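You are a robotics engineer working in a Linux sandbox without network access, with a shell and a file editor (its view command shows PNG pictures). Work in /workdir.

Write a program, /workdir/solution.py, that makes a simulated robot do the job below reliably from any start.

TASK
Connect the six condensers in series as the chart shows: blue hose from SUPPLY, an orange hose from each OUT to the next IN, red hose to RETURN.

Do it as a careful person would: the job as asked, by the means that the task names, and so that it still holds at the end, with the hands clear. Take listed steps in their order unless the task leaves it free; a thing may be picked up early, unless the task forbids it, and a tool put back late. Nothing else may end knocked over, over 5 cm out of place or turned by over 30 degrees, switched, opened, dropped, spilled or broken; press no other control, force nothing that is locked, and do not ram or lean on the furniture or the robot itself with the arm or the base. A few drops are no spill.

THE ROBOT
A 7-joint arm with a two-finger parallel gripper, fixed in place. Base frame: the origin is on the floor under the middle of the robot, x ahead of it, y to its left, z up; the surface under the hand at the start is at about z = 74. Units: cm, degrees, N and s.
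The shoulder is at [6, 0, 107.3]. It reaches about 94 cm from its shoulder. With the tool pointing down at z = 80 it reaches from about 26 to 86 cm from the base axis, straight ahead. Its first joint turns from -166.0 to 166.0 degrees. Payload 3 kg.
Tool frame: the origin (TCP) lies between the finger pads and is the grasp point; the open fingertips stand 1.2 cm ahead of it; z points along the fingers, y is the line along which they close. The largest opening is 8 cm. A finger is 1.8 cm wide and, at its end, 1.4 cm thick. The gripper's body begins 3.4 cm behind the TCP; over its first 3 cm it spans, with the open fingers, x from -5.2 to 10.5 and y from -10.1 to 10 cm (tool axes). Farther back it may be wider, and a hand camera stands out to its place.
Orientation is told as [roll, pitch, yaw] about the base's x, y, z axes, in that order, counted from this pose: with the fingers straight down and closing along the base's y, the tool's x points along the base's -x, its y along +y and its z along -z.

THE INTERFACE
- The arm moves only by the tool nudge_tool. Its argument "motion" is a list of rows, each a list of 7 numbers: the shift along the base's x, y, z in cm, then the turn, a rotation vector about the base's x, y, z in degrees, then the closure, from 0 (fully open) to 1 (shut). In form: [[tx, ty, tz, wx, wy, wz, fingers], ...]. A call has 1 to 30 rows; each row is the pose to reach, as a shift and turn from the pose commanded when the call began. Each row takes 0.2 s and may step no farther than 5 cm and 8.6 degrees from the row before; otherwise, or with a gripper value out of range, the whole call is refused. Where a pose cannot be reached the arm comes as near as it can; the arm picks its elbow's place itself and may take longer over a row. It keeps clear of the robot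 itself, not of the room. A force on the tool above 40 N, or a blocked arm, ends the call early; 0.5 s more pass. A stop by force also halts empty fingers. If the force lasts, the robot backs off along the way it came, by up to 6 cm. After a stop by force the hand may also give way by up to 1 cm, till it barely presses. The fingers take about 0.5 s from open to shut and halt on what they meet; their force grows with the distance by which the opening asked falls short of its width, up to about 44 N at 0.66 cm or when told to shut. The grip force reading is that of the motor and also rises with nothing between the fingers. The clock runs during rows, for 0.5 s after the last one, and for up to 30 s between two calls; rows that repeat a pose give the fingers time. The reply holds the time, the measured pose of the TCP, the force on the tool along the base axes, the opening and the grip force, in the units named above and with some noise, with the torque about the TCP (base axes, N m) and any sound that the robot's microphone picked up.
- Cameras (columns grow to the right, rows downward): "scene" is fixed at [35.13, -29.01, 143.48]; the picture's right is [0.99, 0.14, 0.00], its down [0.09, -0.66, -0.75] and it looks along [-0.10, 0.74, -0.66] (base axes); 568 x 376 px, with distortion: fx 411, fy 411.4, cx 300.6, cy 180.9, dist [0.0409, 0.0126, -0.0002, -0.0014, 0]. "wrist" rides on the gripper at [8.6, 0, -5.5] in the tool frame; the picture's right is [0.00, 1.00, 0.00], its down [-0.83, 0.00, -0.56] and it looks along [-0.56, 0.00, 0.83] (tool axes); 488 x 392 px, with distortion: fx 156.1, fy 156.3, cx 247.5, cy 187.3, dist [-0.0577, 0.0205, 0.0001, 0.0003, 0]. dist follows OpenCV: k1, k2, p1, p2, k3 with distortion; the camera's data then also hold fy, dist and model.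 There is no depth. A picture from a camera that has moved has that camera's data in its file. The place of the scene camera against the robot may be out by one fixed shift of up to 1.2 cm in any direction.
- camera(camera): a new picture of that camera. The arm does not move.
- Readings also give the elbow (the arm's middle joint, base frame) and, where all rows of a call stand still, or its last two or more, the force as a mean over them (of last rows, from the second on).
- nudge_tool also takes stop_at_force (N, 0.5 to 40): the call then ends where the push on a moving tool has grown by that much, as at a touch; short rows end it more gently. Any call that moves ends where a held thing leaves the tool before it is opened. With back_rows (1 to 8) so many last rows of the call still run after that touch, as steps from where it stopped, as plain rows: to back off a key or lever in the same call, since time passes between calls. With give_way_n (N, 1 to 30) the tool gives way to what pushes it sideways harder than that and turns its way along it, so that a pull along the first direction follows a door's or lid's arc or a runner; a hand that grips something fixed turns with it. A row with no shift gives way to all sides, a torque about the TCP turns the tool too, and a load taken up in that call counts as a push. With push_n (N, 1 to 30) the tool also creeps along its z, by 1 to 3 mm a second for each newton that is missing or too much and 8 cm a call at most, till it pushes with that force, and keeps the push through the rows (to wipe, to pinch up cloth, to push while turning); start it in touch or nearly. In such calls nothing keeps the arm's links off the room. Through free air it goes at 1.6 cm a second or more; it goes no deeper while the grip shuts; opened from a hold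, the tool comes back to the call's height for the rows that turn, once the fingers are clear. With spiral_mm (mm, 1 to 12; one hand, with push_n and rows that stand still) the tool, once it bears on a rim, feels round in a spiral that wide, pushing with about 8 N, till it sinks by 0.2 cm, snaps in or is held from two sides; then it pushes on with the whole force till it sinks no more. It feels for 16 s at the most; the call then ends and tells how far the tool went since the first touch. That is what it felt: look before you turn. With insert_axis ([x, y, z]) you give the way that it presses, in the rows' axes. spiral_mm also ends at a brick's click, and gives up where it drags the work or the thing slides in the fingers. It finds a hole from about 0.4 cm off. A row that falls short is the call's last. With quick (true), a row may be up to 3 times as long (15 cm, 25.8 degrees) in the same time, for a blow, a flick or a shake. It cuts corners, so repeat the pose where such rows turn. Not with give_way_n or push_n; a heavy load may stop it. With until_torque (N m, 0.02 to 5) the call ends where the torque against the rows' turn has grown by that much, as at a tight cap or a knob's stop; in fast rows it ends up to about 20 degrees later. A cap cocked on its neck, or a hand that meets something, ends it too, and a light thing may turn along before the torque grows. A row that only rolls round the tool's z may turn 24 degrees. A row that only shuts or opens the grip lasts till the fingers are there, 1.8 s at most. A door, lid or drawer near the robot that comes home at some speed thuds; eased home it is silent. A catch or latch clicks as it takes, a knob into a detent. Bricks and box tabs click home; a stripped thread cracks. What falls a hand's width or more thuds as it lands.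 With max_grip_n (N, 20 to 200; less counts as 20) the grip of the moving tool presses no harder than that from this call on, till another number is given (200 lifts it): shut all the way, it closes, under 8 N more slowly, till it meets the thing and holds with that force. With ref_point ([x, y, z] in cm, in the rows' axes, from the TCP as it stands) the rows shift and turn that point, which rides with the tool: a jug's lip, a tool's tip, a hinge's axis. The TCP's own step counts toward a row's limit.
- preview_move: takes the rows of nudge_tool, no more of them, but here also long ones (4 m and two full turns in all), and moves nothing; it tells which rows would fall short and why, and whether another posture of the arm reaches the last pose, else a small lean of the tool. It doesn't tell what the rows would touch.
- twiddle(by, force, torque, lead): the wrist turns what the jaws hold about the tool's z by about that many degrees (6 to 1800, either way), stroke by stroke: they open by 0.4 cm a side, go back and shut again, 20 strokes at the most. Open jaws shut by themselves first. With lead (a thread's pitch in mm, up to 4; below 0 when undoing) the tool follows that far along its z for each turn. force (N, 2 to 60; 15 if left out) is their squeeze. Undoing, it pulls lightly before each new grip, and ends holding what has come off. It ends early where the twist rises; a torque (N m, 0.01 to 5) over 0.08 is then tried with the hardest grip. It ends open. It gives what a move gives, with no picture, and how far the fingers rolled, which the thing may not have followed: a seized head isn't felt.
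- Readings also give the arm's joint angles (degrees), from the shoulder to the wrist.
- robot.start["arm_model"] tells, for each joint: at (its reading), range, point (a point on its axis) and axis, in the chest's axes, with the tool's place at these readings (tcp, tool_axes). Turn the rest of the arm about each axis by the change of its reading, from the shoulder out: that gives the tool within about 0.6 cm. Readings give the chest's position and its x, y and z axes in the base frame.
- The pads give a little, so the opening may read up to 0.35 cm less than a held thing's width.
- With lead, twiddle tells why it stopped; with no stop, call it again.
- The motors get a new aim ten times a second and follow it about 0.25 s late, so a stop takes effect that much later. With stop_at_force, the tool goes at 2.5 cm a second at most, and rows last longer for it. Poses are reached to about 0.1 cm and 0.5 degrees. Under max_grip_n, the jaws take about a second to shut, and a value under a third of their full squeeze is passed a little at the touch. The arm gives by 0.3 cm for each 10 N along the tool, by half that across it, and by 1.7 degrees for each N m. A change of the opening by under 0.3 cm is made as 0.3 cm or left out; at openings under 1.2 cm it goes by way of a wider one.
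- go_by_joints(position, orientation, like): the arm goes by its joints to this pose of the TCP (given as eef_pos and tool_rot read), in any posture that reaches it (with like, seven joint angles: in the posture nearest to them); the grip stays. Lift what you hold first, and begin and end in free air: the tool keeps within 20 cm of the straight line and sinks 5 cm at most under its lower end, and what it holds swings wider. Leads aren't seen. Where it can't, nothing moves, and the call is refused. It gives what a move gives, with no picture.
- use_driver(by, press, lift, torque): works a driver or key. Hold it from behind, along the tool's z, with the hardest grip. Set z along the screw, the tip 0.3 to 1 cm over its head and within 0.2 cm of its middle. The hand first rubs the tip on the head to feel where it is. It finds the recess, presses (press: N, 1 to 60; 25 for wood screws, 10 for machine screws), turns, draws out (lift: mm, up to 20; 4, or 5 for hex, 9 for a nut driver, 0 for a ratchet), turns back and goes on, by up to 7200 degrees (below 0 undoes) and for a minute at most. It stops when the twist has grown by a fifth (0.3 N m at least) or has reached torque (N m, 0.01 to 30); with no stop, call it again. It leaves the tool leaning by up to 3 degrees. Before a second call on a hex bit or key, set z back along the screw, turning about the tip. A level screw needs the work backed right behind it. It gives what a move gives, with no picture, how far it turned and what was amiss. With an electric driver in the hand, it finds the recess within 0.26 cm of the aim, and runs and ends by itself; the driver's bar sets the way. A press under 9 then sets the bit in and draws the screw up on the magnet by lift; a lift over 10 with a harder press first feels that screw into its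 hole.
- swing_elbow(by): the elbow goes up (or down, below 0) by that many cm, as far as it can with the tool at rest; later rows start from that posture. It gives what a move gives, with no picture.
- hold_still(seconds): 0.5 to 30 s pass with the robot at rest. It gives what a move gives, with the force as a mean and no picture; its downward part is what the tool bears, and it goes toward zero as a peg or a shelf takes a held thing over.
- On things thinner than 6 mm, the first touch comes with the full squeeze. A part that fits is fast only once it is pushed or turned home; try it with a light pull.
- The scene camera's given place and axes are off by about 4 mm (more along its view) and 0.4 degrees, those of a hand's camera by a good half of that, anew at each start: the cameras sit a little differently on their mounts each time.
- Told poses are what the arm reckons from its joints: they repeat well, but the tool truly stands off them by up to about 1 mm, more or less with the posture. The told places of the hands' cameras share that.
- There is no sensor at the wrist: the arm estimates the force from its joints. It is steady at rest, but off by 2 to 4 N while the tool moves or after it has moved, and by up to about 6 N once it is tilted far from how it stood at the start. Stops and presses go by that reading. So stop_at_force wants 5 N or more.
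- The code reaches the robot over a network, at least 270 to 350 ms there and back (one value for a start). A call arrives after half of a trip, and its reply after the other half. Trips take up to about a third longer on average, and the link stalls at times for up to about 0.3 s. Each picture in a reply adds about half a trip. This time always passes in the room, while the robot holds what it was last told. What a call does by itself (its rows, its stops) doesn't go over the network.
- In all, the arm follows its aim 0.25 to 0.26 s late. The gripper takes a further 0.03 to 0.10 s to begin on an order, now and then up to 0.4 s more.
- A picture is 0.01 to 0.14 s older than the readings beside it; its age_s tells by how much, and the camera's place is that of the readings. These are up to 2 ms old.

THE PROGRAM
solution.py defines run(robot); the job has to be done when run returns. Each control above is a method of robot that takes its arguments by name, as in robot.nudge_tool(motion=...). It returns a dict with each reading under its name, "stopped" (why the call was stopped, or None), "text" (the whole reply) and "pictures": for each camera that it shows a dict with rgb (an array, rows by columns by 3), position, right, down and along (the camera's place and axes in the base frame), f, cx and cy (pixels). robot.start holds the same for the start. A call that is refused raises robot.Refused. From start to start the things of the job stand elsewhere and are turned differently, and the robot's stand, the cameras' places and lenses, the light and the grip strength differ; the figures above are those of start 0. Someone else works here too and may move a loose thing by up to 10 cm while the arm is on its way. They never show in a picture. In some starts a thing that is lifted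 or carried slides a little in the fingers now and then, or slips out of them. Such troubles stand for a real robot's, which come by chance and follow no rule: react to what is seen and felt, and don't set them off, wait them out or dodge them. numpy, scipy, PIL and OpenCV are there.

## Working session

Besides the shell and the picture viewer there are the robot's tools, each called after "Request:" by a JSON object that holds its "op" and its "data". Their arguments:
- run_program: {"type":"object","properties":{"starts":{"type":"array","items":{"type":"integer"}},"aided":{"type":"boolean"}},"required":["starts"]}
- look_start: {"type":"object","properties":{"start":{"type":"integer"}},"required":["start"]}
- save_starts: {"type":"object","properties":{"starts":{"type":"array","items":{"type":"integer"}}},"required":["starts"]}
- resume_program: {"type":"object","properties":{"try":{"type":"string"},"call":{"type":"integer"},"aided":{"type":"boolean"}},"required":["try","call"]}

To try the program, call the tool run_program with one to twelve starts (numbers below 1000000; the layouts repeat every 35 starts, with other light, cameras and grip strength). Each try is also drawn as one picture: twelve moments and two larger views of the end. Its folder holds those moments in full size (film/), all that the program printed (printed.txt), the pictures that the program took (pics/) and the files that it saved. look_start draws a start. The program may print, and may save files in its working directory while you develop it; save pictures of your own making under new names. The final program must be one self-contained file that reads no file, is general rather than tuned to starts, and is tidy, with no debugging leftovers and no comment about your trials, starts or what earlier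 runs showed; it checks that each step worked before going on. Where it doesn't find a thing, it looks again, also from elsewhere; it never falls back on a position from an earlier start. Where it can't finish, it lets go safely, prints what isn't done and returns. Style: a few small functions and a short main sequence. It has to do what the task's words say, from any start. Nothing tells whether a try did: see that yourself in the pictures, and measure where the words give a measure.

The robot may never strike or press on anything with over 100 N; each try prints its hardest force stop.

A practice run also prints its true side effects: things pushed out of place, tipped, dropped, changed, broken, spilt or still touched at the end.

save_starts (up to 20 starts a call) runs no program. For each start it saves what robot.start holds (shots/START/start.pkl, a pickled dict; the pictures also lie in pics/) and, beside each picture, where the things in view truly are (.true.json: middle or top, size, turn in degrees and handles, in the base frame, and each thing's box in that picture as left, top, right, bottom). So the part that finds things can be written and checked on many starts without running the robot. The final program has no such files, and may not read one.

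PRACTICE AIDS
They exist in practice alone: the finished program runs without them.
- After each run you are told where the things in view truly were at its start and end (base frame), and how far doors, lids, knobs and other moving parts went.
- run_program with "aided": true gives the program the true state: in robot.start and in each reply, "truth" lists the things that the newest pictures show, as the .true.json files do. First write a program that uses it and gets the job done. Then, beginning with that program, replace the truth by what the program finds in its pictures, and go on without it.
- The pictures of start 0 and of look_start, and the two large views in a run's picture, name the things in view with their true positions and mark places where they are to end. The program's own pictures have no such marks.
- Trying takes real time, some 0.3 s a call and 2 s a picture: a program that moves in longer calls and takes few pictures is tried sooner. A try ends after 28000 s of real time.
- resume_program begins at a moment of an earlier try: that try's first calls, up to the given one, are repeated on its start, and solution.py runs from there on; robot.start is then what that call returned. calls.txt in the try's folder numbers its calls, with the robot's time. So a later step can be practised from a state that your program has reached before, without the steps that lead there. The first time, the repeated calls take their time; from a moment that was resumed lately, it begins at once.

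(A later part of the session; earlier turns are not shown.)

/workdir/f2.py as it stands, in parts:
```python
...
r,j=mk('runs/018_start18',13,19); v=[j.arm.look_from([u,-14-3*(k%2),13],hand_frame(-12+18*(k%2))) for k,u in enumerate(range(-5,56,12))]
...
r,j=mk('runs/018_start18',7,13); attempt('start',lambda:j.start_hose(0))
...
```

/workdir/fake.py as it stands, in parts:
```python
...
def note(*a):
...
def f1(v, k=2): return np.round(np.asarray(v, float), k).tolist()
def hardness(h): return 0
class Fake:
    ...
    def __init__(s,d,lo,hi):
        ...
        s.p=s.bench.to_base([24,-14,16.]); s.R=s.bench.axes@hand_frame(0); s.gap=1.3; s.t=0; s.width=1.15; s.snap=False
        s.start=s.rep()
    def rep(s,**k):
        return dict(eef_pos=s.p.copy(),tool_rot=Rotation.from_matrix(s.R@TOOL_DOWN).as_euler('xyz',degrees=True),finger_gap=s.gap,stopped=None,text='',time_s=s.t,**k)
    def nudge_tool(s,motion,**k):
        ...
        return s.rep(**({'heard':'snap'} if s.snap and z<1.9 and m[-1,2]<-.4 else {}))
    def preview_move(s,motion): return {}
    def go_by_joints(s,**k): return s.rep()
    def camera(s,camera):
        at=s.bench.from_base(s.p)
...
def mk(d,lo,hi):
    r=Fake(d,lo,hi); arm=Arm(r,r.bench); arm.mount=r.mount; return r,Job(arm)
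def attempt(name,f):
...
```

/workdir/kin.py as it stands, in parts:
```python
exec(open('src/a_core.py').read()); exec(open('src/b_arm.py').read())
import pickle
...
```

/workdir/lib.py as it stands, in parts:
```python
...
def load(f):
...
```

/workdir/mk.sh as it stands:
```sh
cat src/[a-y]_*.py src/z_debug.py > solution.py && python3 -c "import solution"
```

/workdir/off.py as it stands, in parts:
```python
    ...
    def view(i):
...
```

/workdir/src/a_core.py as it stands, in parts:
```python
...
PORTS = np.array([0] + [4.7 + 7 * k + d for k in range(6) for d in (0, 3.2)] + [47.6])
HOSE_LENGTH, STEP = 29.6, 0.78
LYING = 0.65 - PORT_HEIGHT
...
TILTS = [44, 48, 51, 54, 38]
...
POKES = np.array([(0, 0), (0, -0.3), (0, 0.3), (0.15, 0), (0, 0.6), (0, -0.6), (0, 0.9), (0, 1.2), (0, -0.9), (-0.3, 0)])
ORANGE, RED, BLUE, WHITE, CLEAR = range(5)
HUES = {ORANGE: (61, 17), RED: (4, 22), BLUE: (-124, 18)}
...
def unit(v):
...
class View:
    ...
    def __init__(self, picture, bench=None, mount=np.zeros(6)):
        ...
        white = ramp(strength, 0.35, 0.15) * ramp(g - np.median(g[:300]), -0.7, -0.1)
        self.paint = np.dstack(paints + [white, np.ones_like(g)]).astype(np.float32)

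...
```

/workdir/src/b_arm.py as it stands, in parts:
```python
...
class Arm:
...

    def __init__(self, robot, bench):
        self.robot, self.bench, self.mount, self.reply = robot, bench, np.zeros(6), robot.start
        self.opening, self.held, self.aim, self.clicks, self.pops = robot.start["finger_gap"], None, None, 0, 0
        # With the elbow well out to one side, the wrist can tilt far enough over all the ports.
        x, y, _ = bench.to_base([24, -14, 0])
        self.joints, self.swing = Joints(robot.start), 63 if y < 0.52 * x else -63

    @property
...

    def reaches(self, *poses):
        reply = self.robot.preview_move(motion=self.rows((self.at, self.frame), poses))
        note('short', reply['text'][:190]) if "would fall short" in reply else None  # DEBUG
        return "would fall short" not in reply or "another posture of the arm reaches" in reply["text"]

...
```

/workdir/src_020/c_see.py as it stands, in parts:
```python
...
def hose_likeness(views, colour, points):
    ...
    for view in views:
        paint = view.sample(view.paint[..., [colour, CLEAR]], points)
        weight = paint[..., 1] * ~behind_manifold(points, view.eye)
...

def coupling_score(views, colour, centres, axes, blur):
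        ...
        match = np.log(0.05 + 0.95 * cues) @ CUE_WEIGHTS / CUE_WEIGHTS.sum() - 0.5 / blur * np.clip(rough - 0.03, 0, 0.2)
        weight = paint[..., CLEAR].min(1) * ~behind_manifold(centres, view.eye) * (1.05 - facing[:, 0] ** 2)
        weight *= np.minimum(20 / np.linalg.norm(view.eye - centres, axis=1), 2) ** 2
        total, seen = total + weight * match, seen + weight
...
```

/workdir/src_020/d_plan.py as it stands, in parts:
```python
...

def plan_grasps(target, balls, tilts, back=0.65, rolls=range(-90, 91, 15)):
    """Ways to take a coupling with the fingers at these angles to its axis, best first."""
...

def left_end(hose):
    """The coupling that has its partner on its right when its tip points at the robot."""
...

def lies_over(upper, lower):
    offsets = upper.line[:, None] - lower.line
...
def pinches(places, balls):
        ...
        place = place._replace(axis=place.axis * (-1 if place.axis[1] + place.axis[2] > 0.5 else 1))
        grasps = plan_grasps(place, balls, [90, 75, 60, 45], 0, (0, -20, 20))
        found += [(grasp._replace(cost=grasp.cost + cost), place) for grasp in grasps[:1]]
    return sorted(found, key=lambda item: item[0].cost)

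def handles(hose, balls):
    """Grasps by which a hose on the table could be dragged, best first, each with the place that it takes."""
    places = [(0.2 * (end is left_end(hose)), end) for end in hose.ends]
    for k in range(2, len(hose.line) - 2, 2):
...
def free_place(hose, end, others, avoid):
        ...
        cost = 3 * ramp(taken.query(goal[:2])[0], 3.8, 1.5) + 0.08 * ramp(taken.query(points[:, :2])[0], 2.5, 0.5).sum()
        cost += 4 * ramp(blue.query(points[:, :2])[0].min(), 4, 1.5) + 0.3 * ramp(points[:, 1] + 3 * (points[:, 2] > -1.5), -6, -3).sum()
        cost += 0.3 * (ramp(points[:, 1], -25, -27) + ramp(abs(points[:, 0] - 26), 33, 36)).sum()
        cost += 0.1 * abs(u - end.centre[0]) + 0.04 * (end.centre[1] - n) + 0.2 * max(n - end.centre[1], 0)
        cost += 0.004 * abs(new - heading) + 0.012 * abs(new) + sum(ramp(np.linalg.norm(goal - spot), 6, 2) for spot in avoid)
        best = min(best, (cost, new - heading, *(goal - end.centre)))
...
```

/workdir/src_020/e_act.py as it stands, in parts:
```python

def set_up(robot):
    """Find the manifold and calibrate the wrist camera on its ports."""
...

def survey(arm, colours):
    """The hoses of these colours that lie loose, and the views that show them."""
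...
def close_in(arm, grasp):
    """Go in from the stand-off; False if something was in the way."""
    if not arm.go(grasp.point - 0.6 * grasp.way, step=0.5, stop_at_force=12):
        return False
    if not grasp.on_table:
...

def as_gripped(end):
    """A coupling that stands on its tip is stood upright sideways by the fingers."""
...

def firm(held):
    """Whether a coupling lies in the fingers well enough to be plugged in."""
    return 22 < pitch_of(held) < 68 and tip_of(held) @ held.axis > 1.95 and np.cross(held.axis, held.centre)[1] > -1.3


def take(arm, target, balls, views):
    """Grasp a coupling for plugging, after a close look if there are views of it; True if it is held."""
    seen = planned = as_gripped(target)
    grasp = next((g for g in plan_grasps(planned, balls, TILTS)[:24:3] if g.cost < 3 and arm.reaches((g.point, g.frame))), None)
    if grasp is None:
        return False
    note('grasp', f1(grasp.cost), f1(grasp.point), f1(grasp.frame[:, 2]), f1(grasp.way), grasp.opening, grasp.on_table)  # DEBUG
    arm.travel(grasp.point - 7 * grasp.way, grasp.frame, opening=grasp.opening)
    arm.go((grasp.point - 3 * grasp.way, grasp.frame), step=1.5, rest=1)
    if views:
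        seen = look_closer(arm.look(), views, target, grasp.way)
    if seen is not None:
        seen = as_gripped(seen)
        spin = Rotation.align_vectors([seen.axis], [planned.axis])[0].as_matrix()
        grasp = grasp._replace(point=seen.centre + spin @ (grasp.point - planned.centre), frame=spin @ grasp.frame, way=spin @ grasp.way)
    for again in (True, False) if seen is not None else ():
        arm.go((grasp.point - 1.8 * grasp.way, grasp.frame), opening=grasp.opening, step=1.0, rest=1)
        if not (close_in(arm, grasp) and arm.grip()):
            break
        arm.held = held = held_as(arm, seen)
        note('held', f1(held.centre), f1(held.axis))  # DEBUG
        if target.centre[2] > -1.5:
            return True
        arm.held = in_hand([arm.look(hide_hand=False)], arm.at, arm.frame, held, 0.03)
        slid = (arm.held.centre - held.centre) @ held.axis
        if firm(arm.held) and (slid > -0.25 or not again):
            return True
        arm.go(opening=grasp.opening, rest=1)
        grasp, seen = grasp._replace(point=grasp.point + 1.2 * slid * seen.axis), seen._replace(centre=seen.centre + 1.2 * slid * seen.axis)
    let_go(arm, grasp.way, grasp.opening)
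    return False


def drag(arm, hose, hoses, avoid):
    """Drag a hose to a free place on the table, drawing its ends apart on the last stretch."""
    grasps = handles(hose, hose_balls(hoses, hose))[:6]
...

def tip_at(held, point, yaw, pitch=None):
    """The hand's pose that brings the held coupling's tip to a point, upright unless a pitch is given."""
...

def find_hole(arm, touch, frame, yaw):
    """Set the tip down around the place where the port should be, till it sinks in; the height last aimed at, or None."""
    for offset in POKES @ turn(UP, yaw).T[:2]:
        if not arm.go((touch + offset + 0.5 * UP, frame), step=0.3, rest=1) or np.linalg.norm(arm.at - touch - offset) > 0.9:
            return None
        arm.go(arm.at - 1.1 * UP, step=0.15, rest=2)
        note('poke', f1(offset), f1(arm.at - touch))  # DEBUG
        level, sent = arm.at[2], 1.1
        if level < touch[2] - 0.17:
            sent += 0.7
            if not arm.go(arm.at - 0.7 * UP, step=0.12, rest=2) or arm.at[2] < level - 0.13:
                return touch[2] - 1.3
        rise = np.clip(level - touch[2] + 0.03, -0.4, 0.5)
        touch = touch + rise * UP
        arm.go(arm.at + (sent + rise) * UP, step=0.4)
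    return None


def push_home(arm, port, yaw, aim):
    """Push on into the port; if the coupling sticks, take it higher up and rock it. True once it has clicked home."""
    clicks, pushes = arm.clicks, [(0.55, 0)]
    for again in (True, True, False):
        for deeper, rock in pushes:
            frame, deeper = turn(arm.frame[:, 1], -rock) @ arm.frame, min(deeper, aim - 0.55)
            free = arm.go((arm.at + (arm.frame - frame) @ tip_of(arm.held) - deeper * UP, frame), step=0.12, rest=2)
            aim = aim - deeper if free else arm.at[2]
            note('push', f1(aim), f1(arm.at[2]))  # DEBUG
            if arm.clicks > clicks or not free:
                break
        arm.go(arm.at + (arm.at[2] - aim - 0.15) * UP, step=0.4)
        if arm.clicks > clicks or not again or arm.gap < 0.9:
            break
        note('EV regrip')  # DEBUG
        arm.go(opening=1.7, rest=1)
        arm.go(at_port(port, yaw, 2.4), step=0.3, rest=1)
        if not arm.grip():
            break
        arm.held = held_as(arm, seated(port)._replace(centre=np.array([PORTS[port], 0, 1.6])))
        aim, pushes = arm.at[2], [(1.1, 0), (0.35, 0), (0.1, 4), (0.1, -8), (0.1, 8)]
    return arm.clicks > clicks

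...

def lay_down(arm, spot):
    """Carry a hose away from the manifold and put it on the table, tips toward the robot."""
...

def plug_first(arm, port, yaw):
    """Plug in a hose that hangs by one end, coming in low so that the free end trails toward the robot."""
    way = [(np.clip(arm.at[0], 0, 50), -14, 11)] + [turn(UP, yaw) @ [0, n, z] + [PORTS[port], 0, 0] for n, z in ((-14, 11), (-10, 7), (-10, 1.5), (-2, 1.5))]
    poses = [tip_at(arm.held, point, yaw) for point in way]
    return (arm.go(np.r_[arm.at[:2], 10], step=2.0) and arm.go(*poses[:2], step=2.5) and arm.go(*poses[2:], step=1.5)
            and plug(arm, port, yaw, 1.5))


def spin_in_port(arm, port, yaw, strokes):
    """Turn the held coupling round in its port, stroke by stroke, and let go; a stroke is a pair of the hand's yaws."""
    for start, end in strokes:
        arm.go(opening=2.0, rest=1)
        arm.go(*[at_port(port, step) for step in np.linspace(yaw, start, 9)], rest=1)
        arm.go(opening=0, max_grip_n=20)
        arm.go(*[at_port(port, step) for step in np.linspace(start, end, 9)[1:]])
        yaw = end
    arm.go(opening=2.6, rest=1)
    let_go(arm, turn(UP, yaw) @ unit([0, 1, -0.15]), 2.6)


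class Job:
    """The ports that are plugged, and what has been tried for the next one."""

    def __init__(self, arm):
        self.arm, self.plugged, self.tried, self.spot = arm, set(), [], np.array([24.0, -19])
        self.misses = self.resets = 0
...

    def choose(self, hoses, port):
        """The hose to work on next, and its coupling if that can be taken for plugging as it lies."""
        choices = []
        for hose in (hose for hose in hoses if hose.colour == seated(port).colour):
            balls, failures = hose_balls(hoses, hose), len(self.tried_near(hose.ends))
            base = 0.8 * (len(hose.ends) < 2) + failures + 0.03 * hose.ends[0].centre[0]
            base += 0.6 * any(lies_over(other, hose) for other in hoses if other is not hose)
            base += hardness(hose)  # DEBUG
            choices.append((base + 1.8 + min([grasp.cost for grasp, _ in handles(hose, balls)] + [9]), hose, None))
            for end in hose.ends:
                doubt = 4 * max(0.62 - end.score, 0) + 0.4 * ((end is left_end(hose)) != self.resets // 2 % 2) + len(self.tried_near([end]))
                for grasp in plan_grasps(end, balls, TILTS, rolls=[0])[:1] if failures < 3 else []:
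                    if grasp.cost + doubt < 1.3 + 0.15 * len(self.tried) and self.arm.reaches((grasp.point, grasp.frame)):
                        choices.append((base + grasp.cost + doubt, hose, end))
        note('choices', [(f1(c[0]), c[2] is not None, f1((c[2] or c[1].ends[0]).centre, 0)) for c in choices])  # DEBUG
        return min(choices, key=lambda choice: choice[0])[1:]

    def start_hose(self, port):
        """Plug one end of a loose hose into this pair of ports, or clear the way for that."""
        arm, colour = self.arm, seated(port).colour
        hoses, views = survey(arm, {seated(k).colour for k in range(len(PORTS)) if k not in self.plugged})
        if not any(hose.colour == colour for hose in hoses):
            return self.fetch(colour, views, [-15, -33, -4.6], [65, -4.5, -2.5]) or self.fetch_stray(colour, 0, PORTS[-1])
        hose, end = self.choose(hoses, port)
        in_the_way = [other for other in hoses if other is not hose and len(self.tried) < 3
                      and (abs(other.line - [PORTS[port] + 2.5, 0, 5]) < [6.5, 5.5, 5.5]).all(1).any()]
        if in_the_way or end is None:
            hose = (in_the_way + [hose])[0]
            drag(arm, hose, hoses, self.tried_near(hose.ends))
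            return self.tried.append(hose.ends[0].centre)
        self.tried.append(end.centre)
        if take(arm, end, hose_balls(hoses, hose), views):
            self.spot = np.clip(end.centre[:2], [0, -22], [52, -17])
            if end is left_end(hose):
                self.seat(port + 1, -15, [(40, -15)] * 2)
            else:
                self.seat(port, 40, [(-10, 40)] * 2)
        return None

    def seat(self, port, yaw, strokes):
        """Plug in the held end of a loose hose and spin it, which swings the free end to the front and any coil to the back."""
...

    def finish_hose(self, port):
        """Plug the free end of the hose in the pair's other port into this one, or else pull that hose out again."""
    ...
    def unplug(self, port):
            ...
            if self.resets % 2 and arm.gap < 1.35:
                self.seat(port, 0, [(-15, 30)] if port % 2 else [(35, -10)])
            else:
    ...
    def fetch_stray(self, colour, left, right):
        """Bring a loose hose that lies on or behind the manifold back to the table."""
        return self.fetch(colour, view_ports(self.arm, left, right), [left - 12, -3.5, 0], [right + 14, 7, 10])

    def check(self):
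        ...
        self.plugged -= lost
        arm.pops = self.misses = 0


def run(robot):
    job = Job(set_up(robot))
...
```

```bash
cd /workdir && python - <<'E'
def sub(path, pairs):
    s=open(path).read()
    for a,b in pairs:
        assert s.count(a)==1,(path,a,s.count(a))
        s=s.replace(a,b)
    open(path,'w').write(s)
def block(path, start, end, new):
    s=open(path).read()
    i=s.index(start); j=s.index(end,i+1) if end else len(s)
    open(path,'w').write(s[:i]+new+s[j:])

sub('src/a_core.py',[('ORANGE, RED, BLUE, WHITE, CLEAR = range(5)','# What a pixel shows: a hose colour, white, anything but the hand, anything but the hand or an orange hose.\nORANGE, RED, BLUE, WHITE, CLEAR, UNCOVERED = range(6)'),
 ('np.dstack(paints + [white, np.ones_like(g)])','np.dstack(paints + [white, np.ones_like(g), 1 - 0.85 * paints[ORANGE]])')])
sub('src/c_see.py',[('view.paint[..., [colour, CLEAR]], points)','view.paint[..., [colour, CLEAR if colour == ORANGE else UNCOVERED]], points)'),
 ('        weight = paint[..., CLEAR].min(1) * ~behind_manifold(centres, view.eye) * (1.05 - facing[:, 0] ** 2)\n        weight *= np.minimum(20 / np.linalg.norm(view.eye - centres, axis=1), 2) ** 2',
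  '        weight = paint[..., CLEAR if colour == ORANGE else UNCOVERED].min(1) * ~behind_manifold(centres, view.eye)\n        weight *= (1.05 - facing[:, 0] ** 2) * np.minimum(20 / np.linalg.norm(view.eye - centres, axis=1), 2) ** 2')])
sub('src/b_arm.py',[('''        # With the elbow well out to one side, the wrist can tilt far enough over all the ports.
        x, y, _ = bench.to_base([24, -14, 0])
        self.joints, self.swing = Joints(robot.start), 63 if y < 0.52 * x else -63
''','''        self.joints = Joints(robot.start)

    @property
    def swing(self):
        """Where the elbow belongs: well out to one side, so that the wrist can tilt far enough over all the ports."""
        x, y, _ = self.bench.to_base([24, -14, 0])
        return 63 if y < 0.52 * x else -63
'''),
('''    def reaches(self, *poses):
        reply = self.robot.preview_move(motion=self.rows((self.at, self.frame), poses))
''','''    def reaches(self, point, frame):
        reply = self.robot.preview_move(motion=self.rows((self.at, self.frame), [(point, frame)]))
'''),
('''    def __init__(self, robot, bench):
        self.robot, self.bench, self.mount, self.reply = robot, bench, np.zeros(6), robot.start''','''    def __init__(self, robot):
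        self.robot, self.bench, self.mount, self.reply = robot, Bench([0, 0, 0], 0), np.zeros(6), robot.start''')])

block('src/d_plan.py','def plan_grasps','def left_end','''def upright(end):
    """The pose that the fingers are set to for a coupling: one that leans on its tip, they stand upright."""
    (x, y, z), low = end.axis, end.centre[2] < -2
    if z > (-0.65 if low else -0.8):
        return end
    return end._replace(centre=np.maximum(end.centre, [-99, -99, -2.75]), axis=unit([0.3 * x, min(y, 0.1) if low else y, z]))


def plan_grasps(target, balls, tilts, back=0.65, rolls=range(-90, 91, 15), skew=0):
    """Ways to take a coupling with the fingers at these angles to its axis, best first; they may be turned by `skew` about the vertical."""
    own = np.linalg.norm(np.cross(balls[:, :3] - target.centre, target.axis), axis=1) < 0.5
    balls = balls[~(own & (abs((balls[:, :3] - target.centre) @ target.axis + 0.5) < 3))]
    centre, axis = upright(target).centre, turn(UP, skew) @ upright(target).axis
    natural = -UP + np.array([0, 0.6, 0]) * abs(axis[2])
    grasps = []
    for roll, tilt in product(rolls, tilts):
        way = turn(axis, roll) @ unit(natural - (natural @ axis) * axis)
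        sin, cos = np.sin(np.radians(tilt)), np.cos(np.radians(tilt))
        z, x = axis * cos + way * sin, axis * sin - way * cos
        frame, edge = np.c_[x, np.cross(z, x), z], 1.2 * sin + 0.9 * abs(cos)
        wider = 3 * max(abs(target.axis @ frame[:, 1]) - 0.2, 0)
        for depth, needed in ((1.2, 0.15), (0.9, 0.15), (0.6, -0.3 if way[2] < -0.8 else -0.05)):
            point = centre - back * axis + (depth - edge) * way
            hand = point + hand_points(2.6 + wider) @ frame.T
            room = np.r_[room_clearance(hand[:20]), room_clearance(hand[20:], np.vstack([SOLIDS, POSTS]))]
            if room[:20].min() > needed and room[20:].min() > 0.6:
                break
        else:
            continue
        cost = (abs(roll) / 90) ** 2 + 0.2 * (1.2 - depth) + 0.1 * tilts.index(tilt) + 0.3 * ramp(room[20:].min(), 1.5, 0.6) + abs(skew) / 70
        cost += ramp(angle(z, -UP), 50, 70) + ramp(abs(np.degrees(np.arctan2(frame[1, 1], -frame[0, 1]))), 40, 140)
        for opening, shift in ((2.6, 0), (2.0, 0), (2.4, -0.35), (2.4, 0.35)):
            grasp = Grasp(0, point + shift * frame[:, 1], frame, way, opening + wider, depth < 0.7)
            grasps.append(grasp._replace(cost=cost + 0.1 * (opening < 2.5) + 4 * crowding(grasp, balls)))
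    return sorted(grasps, key=lambda g: g.cost)


def coiled(hose):
    """Whether a hose lies curled up in a ring."""
    return np.linalg.norm(hose.line - np.mean([end.centre for end in hose.ends], 0), axis=1).max() < 8


def in_the_way(hose, port):
    """Whether a loose hose reaches up to where the hose of this pair of ports will hang."""
    return (abs(hose.line - [PORTS[port] + 2.5, 0, 4]) < [6.5, 7.5, 6.5]).all(1).any()


def outward(hose, end):
    """The level direction across a coupling that leads away from the rest of its hose."""
    line = hose.line[::1 if end is hose.ends[0] else -1] - end.centre
    return unit(np.cross(UP, end.axis)) * np.sign(np.cross(line[:-1], line[1:])[:, 2].sum())


''')
sub('src/d_plan.py',[('''        grasps = plan_grasps(place, balls, [90, 75, 60, 45], 0, (0, -20, 20))
        found += [(grasp._replace(cost=grasp.cost + cost), place) for grasp in grasps[:1]]
''','''        grasps = plan_grasps(place, balls, [90, 75, 60, 45], 0, (0, -20, 20))[:1]
        if not grasps or grasps[0].cost > 0.7:
            grasps += [grasp for skew in (-35, 35) for grasp in plan_grasps(place, balls, [90, 70, 50], 0, [0], skew)[:1]]
        found += [(grasp._replace(cost=grasp.cost + cost), place) for grasp in sorted(grasps, key=lambda g: g.cost)[:1]]
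'''),
('ramp(points[:, 1] + 3 * (points[:, 2] > -1.5), -6, -3)','ramp(points[:, 1] + 3 * (points[:, 2] > -2.5), -6, -3)'),
('sum(ramp(np.linalg.norm(goal - spot), 6, 2) for spot in avoid)','sum(1.5 * ramp(np.linalg.norm(goal - spot), 7, 3) for spot in avoid)')])

block('src/e_act.py','def set_up','def survey','''def locate(arm):
    """The manifold's rough frame from the first pictures, or else from new ones taken elsewhere; None if it is not seen."""
    bench, point, frame = find_manifold(arm.robot.start["pictures"].values()), arm.at, arm.frame
    for spin in (turn(UP, degrees) for degrees in (0, -30, 20)):
        if bench is None:
            arm.go((spin @ point + 10 * UP, spin @ frame), rest=1)
            bench = find_manifold([arm.robot.camera(camera=name)["pictures"][name] for name in ("scene", "wrist")])
    return bench


def set_up(arm):
    """Find the manifold and calibrate the wrist camera on its ports; True if that worked."""
    bench = locate(arm)
    if bench is None:
        return False
    arm.bench = bench
    arm.go(np.r_[arm.at[:2], max(arm.at[2], 22)], opening=1.3)
    arm.cross((np.array([24, -16, 20.0]), hand_frame(0)))
    for shift in (0, 3, -3):
        views = [arm.look_from([u + shift, -15, 14], hand_frame(-10)) for u in (8, 24, 40)]
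        arm.bench = find_manifold([view.picture for view in views]) or arm.bench
        for u, n, z, pitch, yaw in ((40, -5, 12, 5, 25), (34, -3, 11, 46, 0), (12, -3, 11, 46, 0), (8, -5, 12, 5, -25)):
            views.append(arm.look_from([u + shift, n, z], hand_frame(pitch, yaw)))
        fit = calibrate(views, arm.bench)
        if fit is not None:
            arm.bench, arm.mount = fit
            return True
    return False


''')
block('src/e_act.py','def as_gripped','def firm','')
block('src/e_act.py','def firm','def tip_at','''def firm(held):
    """Whether a coupling lies in the fingers well enough to be plugged in."""
    return 22 < pitch_of(held) < 63 and tip_of(held) @ held.axis > 1.95 and np.cross(held.axis, held.centre)[1] > -1.3


def follow(grasp, target, seen):
    """The grasp that was planned for a coupling, moved to where it is seen now."""
    target, seen = upright(target), upright(seen)
    spin = Rotation.align_vectors([seen.axis], [target.axis])[0].as_matrix()
    return grasp._replace(point=seen.centre + spin @ (grasp.point - target.centre), frame=spin @ grasp.frame, way=spin @ grasp.way)


def take(arm, target, balls, views):
    """Grasp a coupling for plugging, after a close look if there are views of it; True if it is held."""
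    grasp = next((g for g in plan_grasps(target, balls, TILTS)[:24:3] if g.cost < 3 and arm.reaches(g.point, g.frame)), None)
    note('grasp', grasp and (f1(grasp.cost), f1(grasp.point), f1(grasp.frame[:, 2]), f1(grasp.way), f1(grasp.opening), grasp.on_table))  # DEBUG
    if grasp is None or not arm.travel(grasp.point - 7 * grasp.way, grasp.frame, opening=grasp.opening):
        return False
    seen = None
    if arm.go((grasp.point - 3 * grasp.way, grasp.frame), step=1.5, rest=1):
        seen = look_closer(arm.look(), views, target, grasp.way) if views else target
    if seen is not None:
        grasp = follow(grasp, target, seen)
    for again in (True, False) if seen is not None else ():
        if not (close_in(arm, grasp) and arm.grip()):
            break
        arm.held = held = held_as(arm, seen)
        note('held', f1(held.centre), f1(held.axis))  # DEBUG
        if target.centre[2] > -1.5:
            return True
        arm.held = in_hand([arm.look(hide_hand=False)], arm.at, arm.frame, held, 0.03)
        slid = (arm.held.centre - held.centre) @ held.axis
        if firm(arm.held) and (slid > -0.25 or not again):
            return True
        arm.go(opening=grasp.opening, rest=1)
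        grasp, seen = grasp._replace(point=grasp.point + 1.2 * slid * seen.axis), seen._replace(centre=seen.centre + 1.2 * slid * seen.axis)
    let_go(arm, grasp.way, grasp.opening)
    return False


def drag(arm, hose, hoses, avoid):
    """Drag a hose to a free place on the table, drawing its ends apart on the last stretch."""
    grasps = handles(hose, hose_balls(hoses, hose))[:6]
    for grasp, place in grasps[len(avoid) // 2:] + grasps[:len(avoid) // 2]:
        end = min(hose.ends, key=lambda end: np.linalg.norm(end.centre - place.centre))
        spin, shift = free_place(hose, end, [other for other in hoses if other is not hose], avoid)
        goal, frame = end.centre + shift + spin @ (grasp.point - end.centre), spin @ grasp.frame
        if not (arm.reaches(grasp.point, grasp.frame) and arm.reaches(goal, frame)):
            continue
        note('drag', f1(grasp.cost), f1(place.centre), f1(place.score), f1(goal), f1(grasp.opening))  # DEBUG
        if (arm.travel(grasp.point + 8 * UP, grasp.frame, opening=grasp.opening) and close_in(arm, grasp)
                and arm.go(opening=0, max_grip_n=20) and arm.gap > 0.3):
            goal[2] = arm.at[2] - max(place.centre[2] - LYING, 0)
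            apart = spin @ outward(hose, end) * 1.5 * np.clip(6 - np.linalg.norm(hose.line[0] - hose.line[-1]), 0, 3 + len(avoid))
            lift = (3 + 4 * (len(avoid) % 2)) * UP
            arm.go(arm.at + lift + UP, (goal - apart + lift, frame), goal - apart + 3 * UP, goal + 0.8 * UP, step=1.5)
            arm.go(goal + 0.1 * UP, step=0.5, stop_at_force=6)
        let_go(arm, -UP, max(2.2, arm.gap + 0.8))
        return


''')
sub('src/e_act.py',[('''    """Go in from the stand-off; False if something was in the way."""
    if not arm.go(grasp.point - 0.6 * grasp.way, step=0.5, stop_at_force=12):
''','''    """Go in to a grasp, the last stretch by feel; False if something was in the way."""
    if not (arm.go((grasp.point - 1.8 * grasp.way, grasp.frame), step=1.3, rest=1)
            and arm.go(grasp.point - 0.6 * grasp.way, step=0.5, stop_at_force=12)):
''')])
block('src/e_act.py','def find_hole','def lay_down','''def find_hole(arm, touch, frame, yaw):
    """Set the tip down around the place where the port should be, till it sinks in; True if it did."""
    clicks = arm.clicks
    for felt, offset in enumerate(POKES @ turn(UP, yaw).T[:2]):
        spot = touch + offset
        if not arm.go((spot + 0.5 * UP, frame), step=0.3, rest=1) or np.linalg.norm(arm.at - spot) > 0.9:
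            return False
        arm.press(spot - 0.6 * UP, frame)
        note('poke', f1(offset), f1(arm.at - touch))  # DEBUG
        sunk = touch[2] - arm.at[2]
        if sunk > 0.17 and arm.clicks == clicks:
            if not arm.press(spot - 1.3 * UP, frame) or touch[2] - arm.at[2] > sunk + 0.13 or felt and sunk > 0.23:
                return True
        if arm.clicks > clicks:
            return True
        touch = touch + np.clip(0.03 - sunk, -0.4, 0.5) * UP
        arm.go(touch + offset + 0.5 * UP, step=0.4)
    return False


def push_home(arm, port, yaw, clicks):
    """Push on into the port till there is one more click; if the coupling sticks, take it higher up and rock it."""
    pushes = [(0.55, 0)]
    for again in (True, True, False):
        for deeper, rock in pushes:
            point, frame = arm.aim or (arm.at, arm.frame)
            rocked = turn(frame[:, 1], -rock) @ frame
            point = point + (frame - rocked) @ tip_of(arm.held) - min(deeper, point[2] - 0.55) * UP
            if arm.clicks > clicks or not arm.press(point, rocked):
                break
        arm.go(arm.at - 0.15 * UP, step=0.4)
        if arm.clicks > clicks or not again or arm.gap < 0.9:
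            return
        note('EV regrip')  # DEBUG
        arm.go(opening=1.7, rest=1)
        arm.go(at_port(port, yaw, 2.4), step=0.3, rest=1)
        if not arm.grip():
            return
        arm.held = held_as(arm, seated(port)._replace(centre=np.array([PORTS[port], 0, 1.6])))
        pushes = [(1.1, 0), (0.35, 0), (0.1, 4), (0.1, -8), (0.1, 8)]


def plug(arm, port, yaw, height):
    """Bring the held coupling over the port at this height, feel for the hole and push; True once it has clicked home."""
    for again in (False, True):
        inspect(arm, port, yaw, height, again)
        if arm.gap < 0.9 or again and not firm(arm.held):
            break
        touch, frame = tip_at(arm.held, [PORTS[port], 0, 0], yaw, min(pitch_of(arm.held) + 1, 58))
        clicks, pops = arm.clicks, arm.pops
        arm.go((touch + UP, frame), step=1.0)
        if find_hole(arm, touch, frame, yaw):
            push_home(arm, port, yaw, clicks)
        if arm.clicks - clicks > arm.pops - pops:
            return True
        arm.go(arm.at + 1.8 * UP, step=0.5)
    return False


''')
block('src/e_act.py','def plug_first','class Job','''def plug_first(arm, port, yaw):
    """Plug in a hose that hangs by one end, coming in low so that the free end trails toward the robot."""
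    u = PORTS[port] if port % 2 else min(PORTS[port] + 2.5, 43.5)
    way = [(np.clip(arm.at[0], 0, 50), -14, 11), (u, -12, 11), (u, -9, 8), (u, -9, 1.2), (u, -2, 1.2)]
    poses = [tip_at(arm.held, point, yaw) for point in way]
    return (arm.go(np.r_[arm.at[:2], max(arm.at[2], 6)], step=2.0) and arm.cross(*poses[:2], step=2.5)
            and arm.go(*poses[2:], step=1.5) and plug(arm, port, yaw, 1.2))


def spin_in_port(arm, port, yaw):
    """Turn the coupling in a port by one stroke of the hand, which starts and ends at this yaw."""
    arm.go(opening=2.0, rest=1)
    arm.go(at_port(port, yaw - 25 * np.sign(yaw)), rest=1)
    arm.go(opening=0, max_grip_n=20)
    arm.go(*[at_port(port, yaw - left * np.sign(yaw)) for left in (20, 15, 10, 5, 0)])


def leave_port(arm, yaw):
    """Let go of a plugged coupling whose hose hangs over the hand, clear of its left neighbour."""
    arm.go(opening=1.9, rest=2)
    arm.go(arm.at + 0.4 * UP, arm.at + turn(UP, yaw) @ [0.5, 0, 0.4], opening=2.9, rest=1)
    let_go(arm, turn(UP, yaw) @ unit([0, 1, -0.15]), 2.9)


''')
block('src/e_act.py','    def choose','    def finish_hose','''    def choose(self, hoses, port):
        """The hose to work on next, and its coupling if that can be taken for plugging as it lies."""
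        choices = []
        for hose in (hose for hose in hoses if hose.colour == seated(port).colour):
            balls, failures = hose_balls(hoses, hose), len(self.tried_near(hose.ends))
            base = 0.8 * (len(hose.ends) < 2) + failures + 0.03 * hose.ends[0].centre[0] - in_the_way(hose, port)
            base += 0.6 * any(lies_over(other, hose) for other in hoses if other is not hose)
            base += hardness(hose)  # DEBUG
            choices.append((base + 1.8 + min([grasp.cost for grasp, _ in handles(hose, balls)] + [9]), hose, None))
            for end in hose.ends:
                left = end is left_end(hose)
                doubt = 4 * max(0.62 - end.score, 0) + len(self.tried_near([end]))
                doubt += 2 * left if coiled(hose) else 0.4 * (left == self.resets // 2 % 2)
                for grasp in plan_grasps(end, balls, TILTS, rolls=[0])[:1] if failures < 3 else []:
                    if grasp.cost + doubt < 1.3 + 0.2 * len(self.tried) and self.arm.reaches(grasp.point, grasp.frame):
                        choices.append((base + grasp.cost + doubt, hose, end))
        note('choices', [(f1(c[0]), c[2] is not None, f1((c[2] or c[1].ends[0]).centre, 0)) for c in choices])  # DEBUG
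        return min(choices, key=lambda choice: choice[0])[1:]

    def start_hose(self, port):
        """Plug one end of a loose hose into this pair of ports, or clear the way for that."""
        arm, colour = self.arm, seated(port).colour
        hoses, views = survey(arm, {seated(k).colour for k in range(len(PORTS)) if k not in self.plugged})
        if not any(hose.colour == colour for hose in hoses):
            if not self.fetch(colour, views, [-15, -33, -4.6], [65, -4.5, -2.5]):
                self.fetch_stray(colour, 0, PORTS[-1])
            return
        hose, end = self.choose(hoses, port)
        hindering = [other for other in hoses if other is not hose and len(self.tried) < 3 and in_the_way(other, port)]
        if hindering or end is None:
            hose = (hindering + [hose])[0]
            drag(arm, hose, hoses, self.tried_near(hose.ends))
            self.tried.append(hose.ends[0].centre)
            return
        self.tried.append(end.centre)
        if take(arm, end, hose_balls(hoses, hose), views):
            self.spot = np.clip(end.centre[:2], [0, -22], [52, -17])
            self.seat(port + (end is not left_end(hose)), 4 * coiled(hose))

    def seat(self, port, strokes):
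        """Plug in the held end of a loose hose; strokes of spin then swing its free end to the front and a coil to the back."""
        arm, self.misses = self.arm, 0
        yaw = ((-25, 40) if strokes else (-10, 8))[port % 2]
        note('EV p%d%s' % (port, '@' * strokes))  # DEBUG
        if plug_first(arm, port, yaw):
            self.plugged.add(port)
            for _ in range(strokes):
                spin_in_port(arm, port, yaw)
            leave_port(arm, yaw)
        elif arm.gap > 0.3:
            lay_down(arm, self.spot)
        elif arm.at[1] > -10:
            let_go(arm, unit([0, 1, -0.15]), 2.4)
            self.fetch_stray(seated(port).colour, PORTS[port], PORTS[port])

''')
sub('src/e_act.py',[('''        arm.travel(grasp.point - 7 * grasp.way, grasp.frame, opening=grasp.opening)
        arm.go(grasp.point - 1.8 * grasp.way, step=1.5)
        if close_in(arm, grasp) and (arm.grip() or arm.gap > 0.3):
            if arm.go(arm.at + height * UP, step=0.6, stop_at_force=force, max_grip_n=200):
''','''        if arm.travel(grasp.point - 7 * grasp.way, grasp.frame, opening=grasp.opening) and close_in(arm, grasp):
            if (arm.grip() or arm.gap > 0.3) and arm.go(arm.at + height * UP, step=0.6, stop_at_force=force, max_grip_n=200):
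'''),
('self.seat(port, 0, [(-15, 30)] if port % 2 else [(35, -10)])','self.seat(port, 2)'),
('self.arm.reaches((grasp.point, grasp.frame)):\n                self.tried.append(strand.centre)','self.arm.reaches(grasp.point, grasp.frame):\n                self.tried.append(strand.centre)'),
('[left - 12, -3.5, 0], [right + 14, 7, 10])','[left - 12, -3.5, 1.2 if colour == BLUE else 0], [right + 14, 7, 10])')])
block('src/e_act.py','def run(robot)',None,'''    def work(self):
        """Take the next step; False once all ports are plugged and seen to be."""
        if self.plugged and (self.arm.pops or len(self.plugged) == len(PORTS)):
            self.check()
        if len(self.plugged) == len(PORTS):
            return False
        port = min(set(range(len(PORTS))) - self.plugged)
        note('LINK', port) if not self.tried and port ^ 1 not in self.plugged else None  # DEBUG
        if port ^ 1 in self.plugged:
            self.finish_hose(port)
        else:
            self.start_hose(port)
        return True


def run(robot):
    arm = Arm(robot)
    if not set_up(arm):
        print("Nothing is connected: the manifold was not found.")
        return
    job = Job(arm)
    for _ in range(70):
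        if not job.work():
            break
    arm.travel([24, -16, 16], hand_frame(10))
    missing = [name for port, name in enumerate(PORT_NAMES) if port not in job.plugged]
    print("Not connected: " + ", ".join(missing) if missing else "All hoses are connected.")
''')
s=open('src/e_act.py').read().replace('self.misses = 0\n\n\n    def work','self.misses = 0\n\n    def work');open('src/e_act.py','w').write(s)
sub('src/a_core.py',[('HOSE_LENGTH, STEP','PORT_NAMES = ["SUPPLY", *(f"{side} {k}" for k in range(1, 7) for side in ("IN", "OUT")), "RETURN"]\nHOSE_LENGTH, STEP')])
sub('fake.py',[("arm=Arm(r,r.bench); arm.mount","arm=Arm(r); arm.bench=r.bench; arm.mount"),
 ("        s.start=s.rep()\n","        s.S=pickle.load(open('shots/0/start.pkl','rb')); s.J=Joints(s.S); s.sw=-20\n        s.start=dict(s.S,**s.rep())\n"),
 ("time_s=s.t,**k)","time_s=s.t,**{'joint angles':s.J.solve(s.p,s.R,s.sw).tolist()},**k)"),
 ("    def go_by_joints(s,**k): return s.rep()","    def go_by_joints(s,**k):\n        s.sw=s.J.pose(k['like'])[2]; return s.rep()"),
 ("    def preview_move(s,motion): return {}","    def preview_move(s,motion): return {'text':''}")])
E
python f2.py 2>&1 | cut -c1-220
```

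```text
# EV J-41>-41
# EV J-63>-63
===== table blue
# EV fetch6 [([21.0, -13.0, -4.0], 0.75)]
-> True
1 s
===== stray blue
# EV fetch0 []
-> False
1 s
===== start
# EV J-41>-41
# EV J-63>-62
# choices [(2.31, False, [13.0, -16.0, -4.0]), (0.68, True, [13.0, -16.0, -4.0]), (1.01, True, [17.0, -15.0, -4.0])]
# free place [0.98, 37.29, -3.83, -11.17, 0.0]
# drag 0.32 [-2.17, -10.83, -4.06] 0.68 [-6.0, -22.0, -3.46] 2.6
-> None
24 s
===== start
# EV J7>7
# EV J35>35
# EV J63>62
# choices [(3.04, False, [11.0, -14.0, -4.0]), (1.63, True, [11.0, -14.0, -4.0])]
# free place [1.69, 11.41, -0.55, -8.2, 0.0]
# drag 0.32 [2.05, -15.8, -4.14] 0.75 [1.86, -23.95, -3.35] 2.4
-> None
26 s
===== start
# EV J-41>-41
# EV J-63>-63
# choices [(2.31, False, [13.0, -20.0, -4.0]), (1.01, True, [13.0, -20.0, -4.0]), (0.61, True, [9.0, -20.0, -4.0])]
# grasp (0.22, [8.87, -18.97, -3.22], [-0.09, -0.71, -0.7], [0.0, 0.0, -1.0], 2.6, True)
# close [8.78, -19.61, -4.1] [-0.13, -0.99, -0.0] -> [8.78, -19.58, -4.08] [-0.13, -0.99, 0.02] [8.77, -19.61, -3.95] 0.77
# held [0.18, 0.0, 0.73] [0.69, -0.0, 0.72]
# in hand [0.18, 0.0, 0.73] [0.69, -0.0, 0.72] -> [0.15, -0.09, 0.76] 45.41 1.03
# EV p0
# in hand [0.15, -0.09, 0.76] [0.71, -0.0, 0.7] -> [0.11, -0.1, 0.78] 46.04 1.1
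# poke [0.0, 0.0, 0.0] [-0.0, 0.0, -0.6]
-> None
21 s
===== finish
# candidate [4.1, -4.2, -1.7] [-0.2, -0.1, -1.0] 0.76 -0.64 True
# grasp (0.12, [4.04, -4.99, -0.9], [0.01, 0.6, -0.8], [0.07, 0.99, -0.12], 2.6, True)
# close [4.06, -4.19, -1.65] [-0.16, -0.12, -0.98] -> [4.06, -4.21, -1.64] [-0.16, -0.12, -0.98] [4.1, -4.49, -1.64] 0.83
# held [0.18, 0.0, 0.73] [0.7, 0.0, 0.71]
# in hand [0.18, 0.0, 0.73] [0.7, 0.0, 0.71] -> [0.22, -0.04, 0.69] 47.37 1.03
# in hand [0.22, -0.04, 0.69] [0.74, 0.0, 0.68] -> [0.63, 0.0, 1.14] 48.0 1.1
# poke [0.0, 0.0, 0.0] [-0.0, 0.0, -0.6]
-> None
8 s
===== unplug
# EV unplug
# EV p0@@
# in hand [0.25, -0.0, 0.66] [0.69, 0.0, 0.72] -> [0.94, 0.04, 1.4] 44.45 1.1
# poke [0.0, 0.0, 0.0] [0.0, -0.0, -0.6]
-> None
1 s
===== unplug
# EV unplug
-> None
0 s
True False
```

```bash
cd /workdir && cat > ed.py <<'E'
def sub(path, pairs):
    s=open(path).read()
    for a,b in pairs:
        assert s.count(a)==1,(path,a,s.count(a))
        s=s.replace(a,b)
    open(path,'w').write(s)
def block(path, start, end, new):
    s=open(path).read()
    i=s.index(start); j=s.index(end,i+1) if end else len(s)
    open(path,'w').write(s[:i]+new+s[j:])
E
python - <<'E'
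from ed import *
block('src/d_plan.py','def outward','def lies_over','''def curl(hose, end):
    """1 if the hose, seen from above, bends to the left on its way from this coupling, else -1."""
    line = hose.line[::1 if end is hose.ends[0] else -1] - end.centre
    return 1 if np.cross(line[:-1], line[1:])[:, 2].sum() > 0 else -1


def is_left(hose, end):
    """Whether a coupling has its partner on its right when its tip points at the robot."""
    for other in hose.ends:
        if other is not end:
            return np.cross(end.axis + other.axis, other.centre - end.centre)[2] > 0
    return curl(hose, end) < 0


''')
sub('src/d_plan.py',[('0.2 * (end is left_end(hose))','0.2 * is_left(hose, end)')])
sub('src/e_act.py',[('spin @ outward(hose, end) * 1.5 * np.clip','spin @ np.cross(UP, end.axis) * curl(hose, end) * 1.5 * np.clip'),
('left = end is left_end(hose)','left = is_left(hose, end)'),('(end is not left_end(hose))','(not is_left(hose, end))')])
sub('src/z_debug.py',[('1900','2200')])
E
grep -n left_end src/*.py; python f2.py 2>&1 | grep -c Trace; python f2.py 2>&1 | grep 'choices\|EV p'; sh mk.sh; cp -r src src_023; nproc
```

```text
0
# choices [(2.31, False, [13.0, -16.0, -4.0]), (0.68, True, [13.0, -16.0, -4.0]), (1.01, True, [17.0, -15.0, -4.0])]
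# choices [(3.04, False, [11.0, -14.0, -4.0]), (1.63, True, [11.0, -14.0, -4.0])]
# choices [(2.31, False, [13.0, -20.0, -4.0]), (1.01, True, [13.0, -20.0, -4.0]), (0.61, True, [9.0, -20.0, -4.0])]
# EV p0
# EV p0@@
2
```

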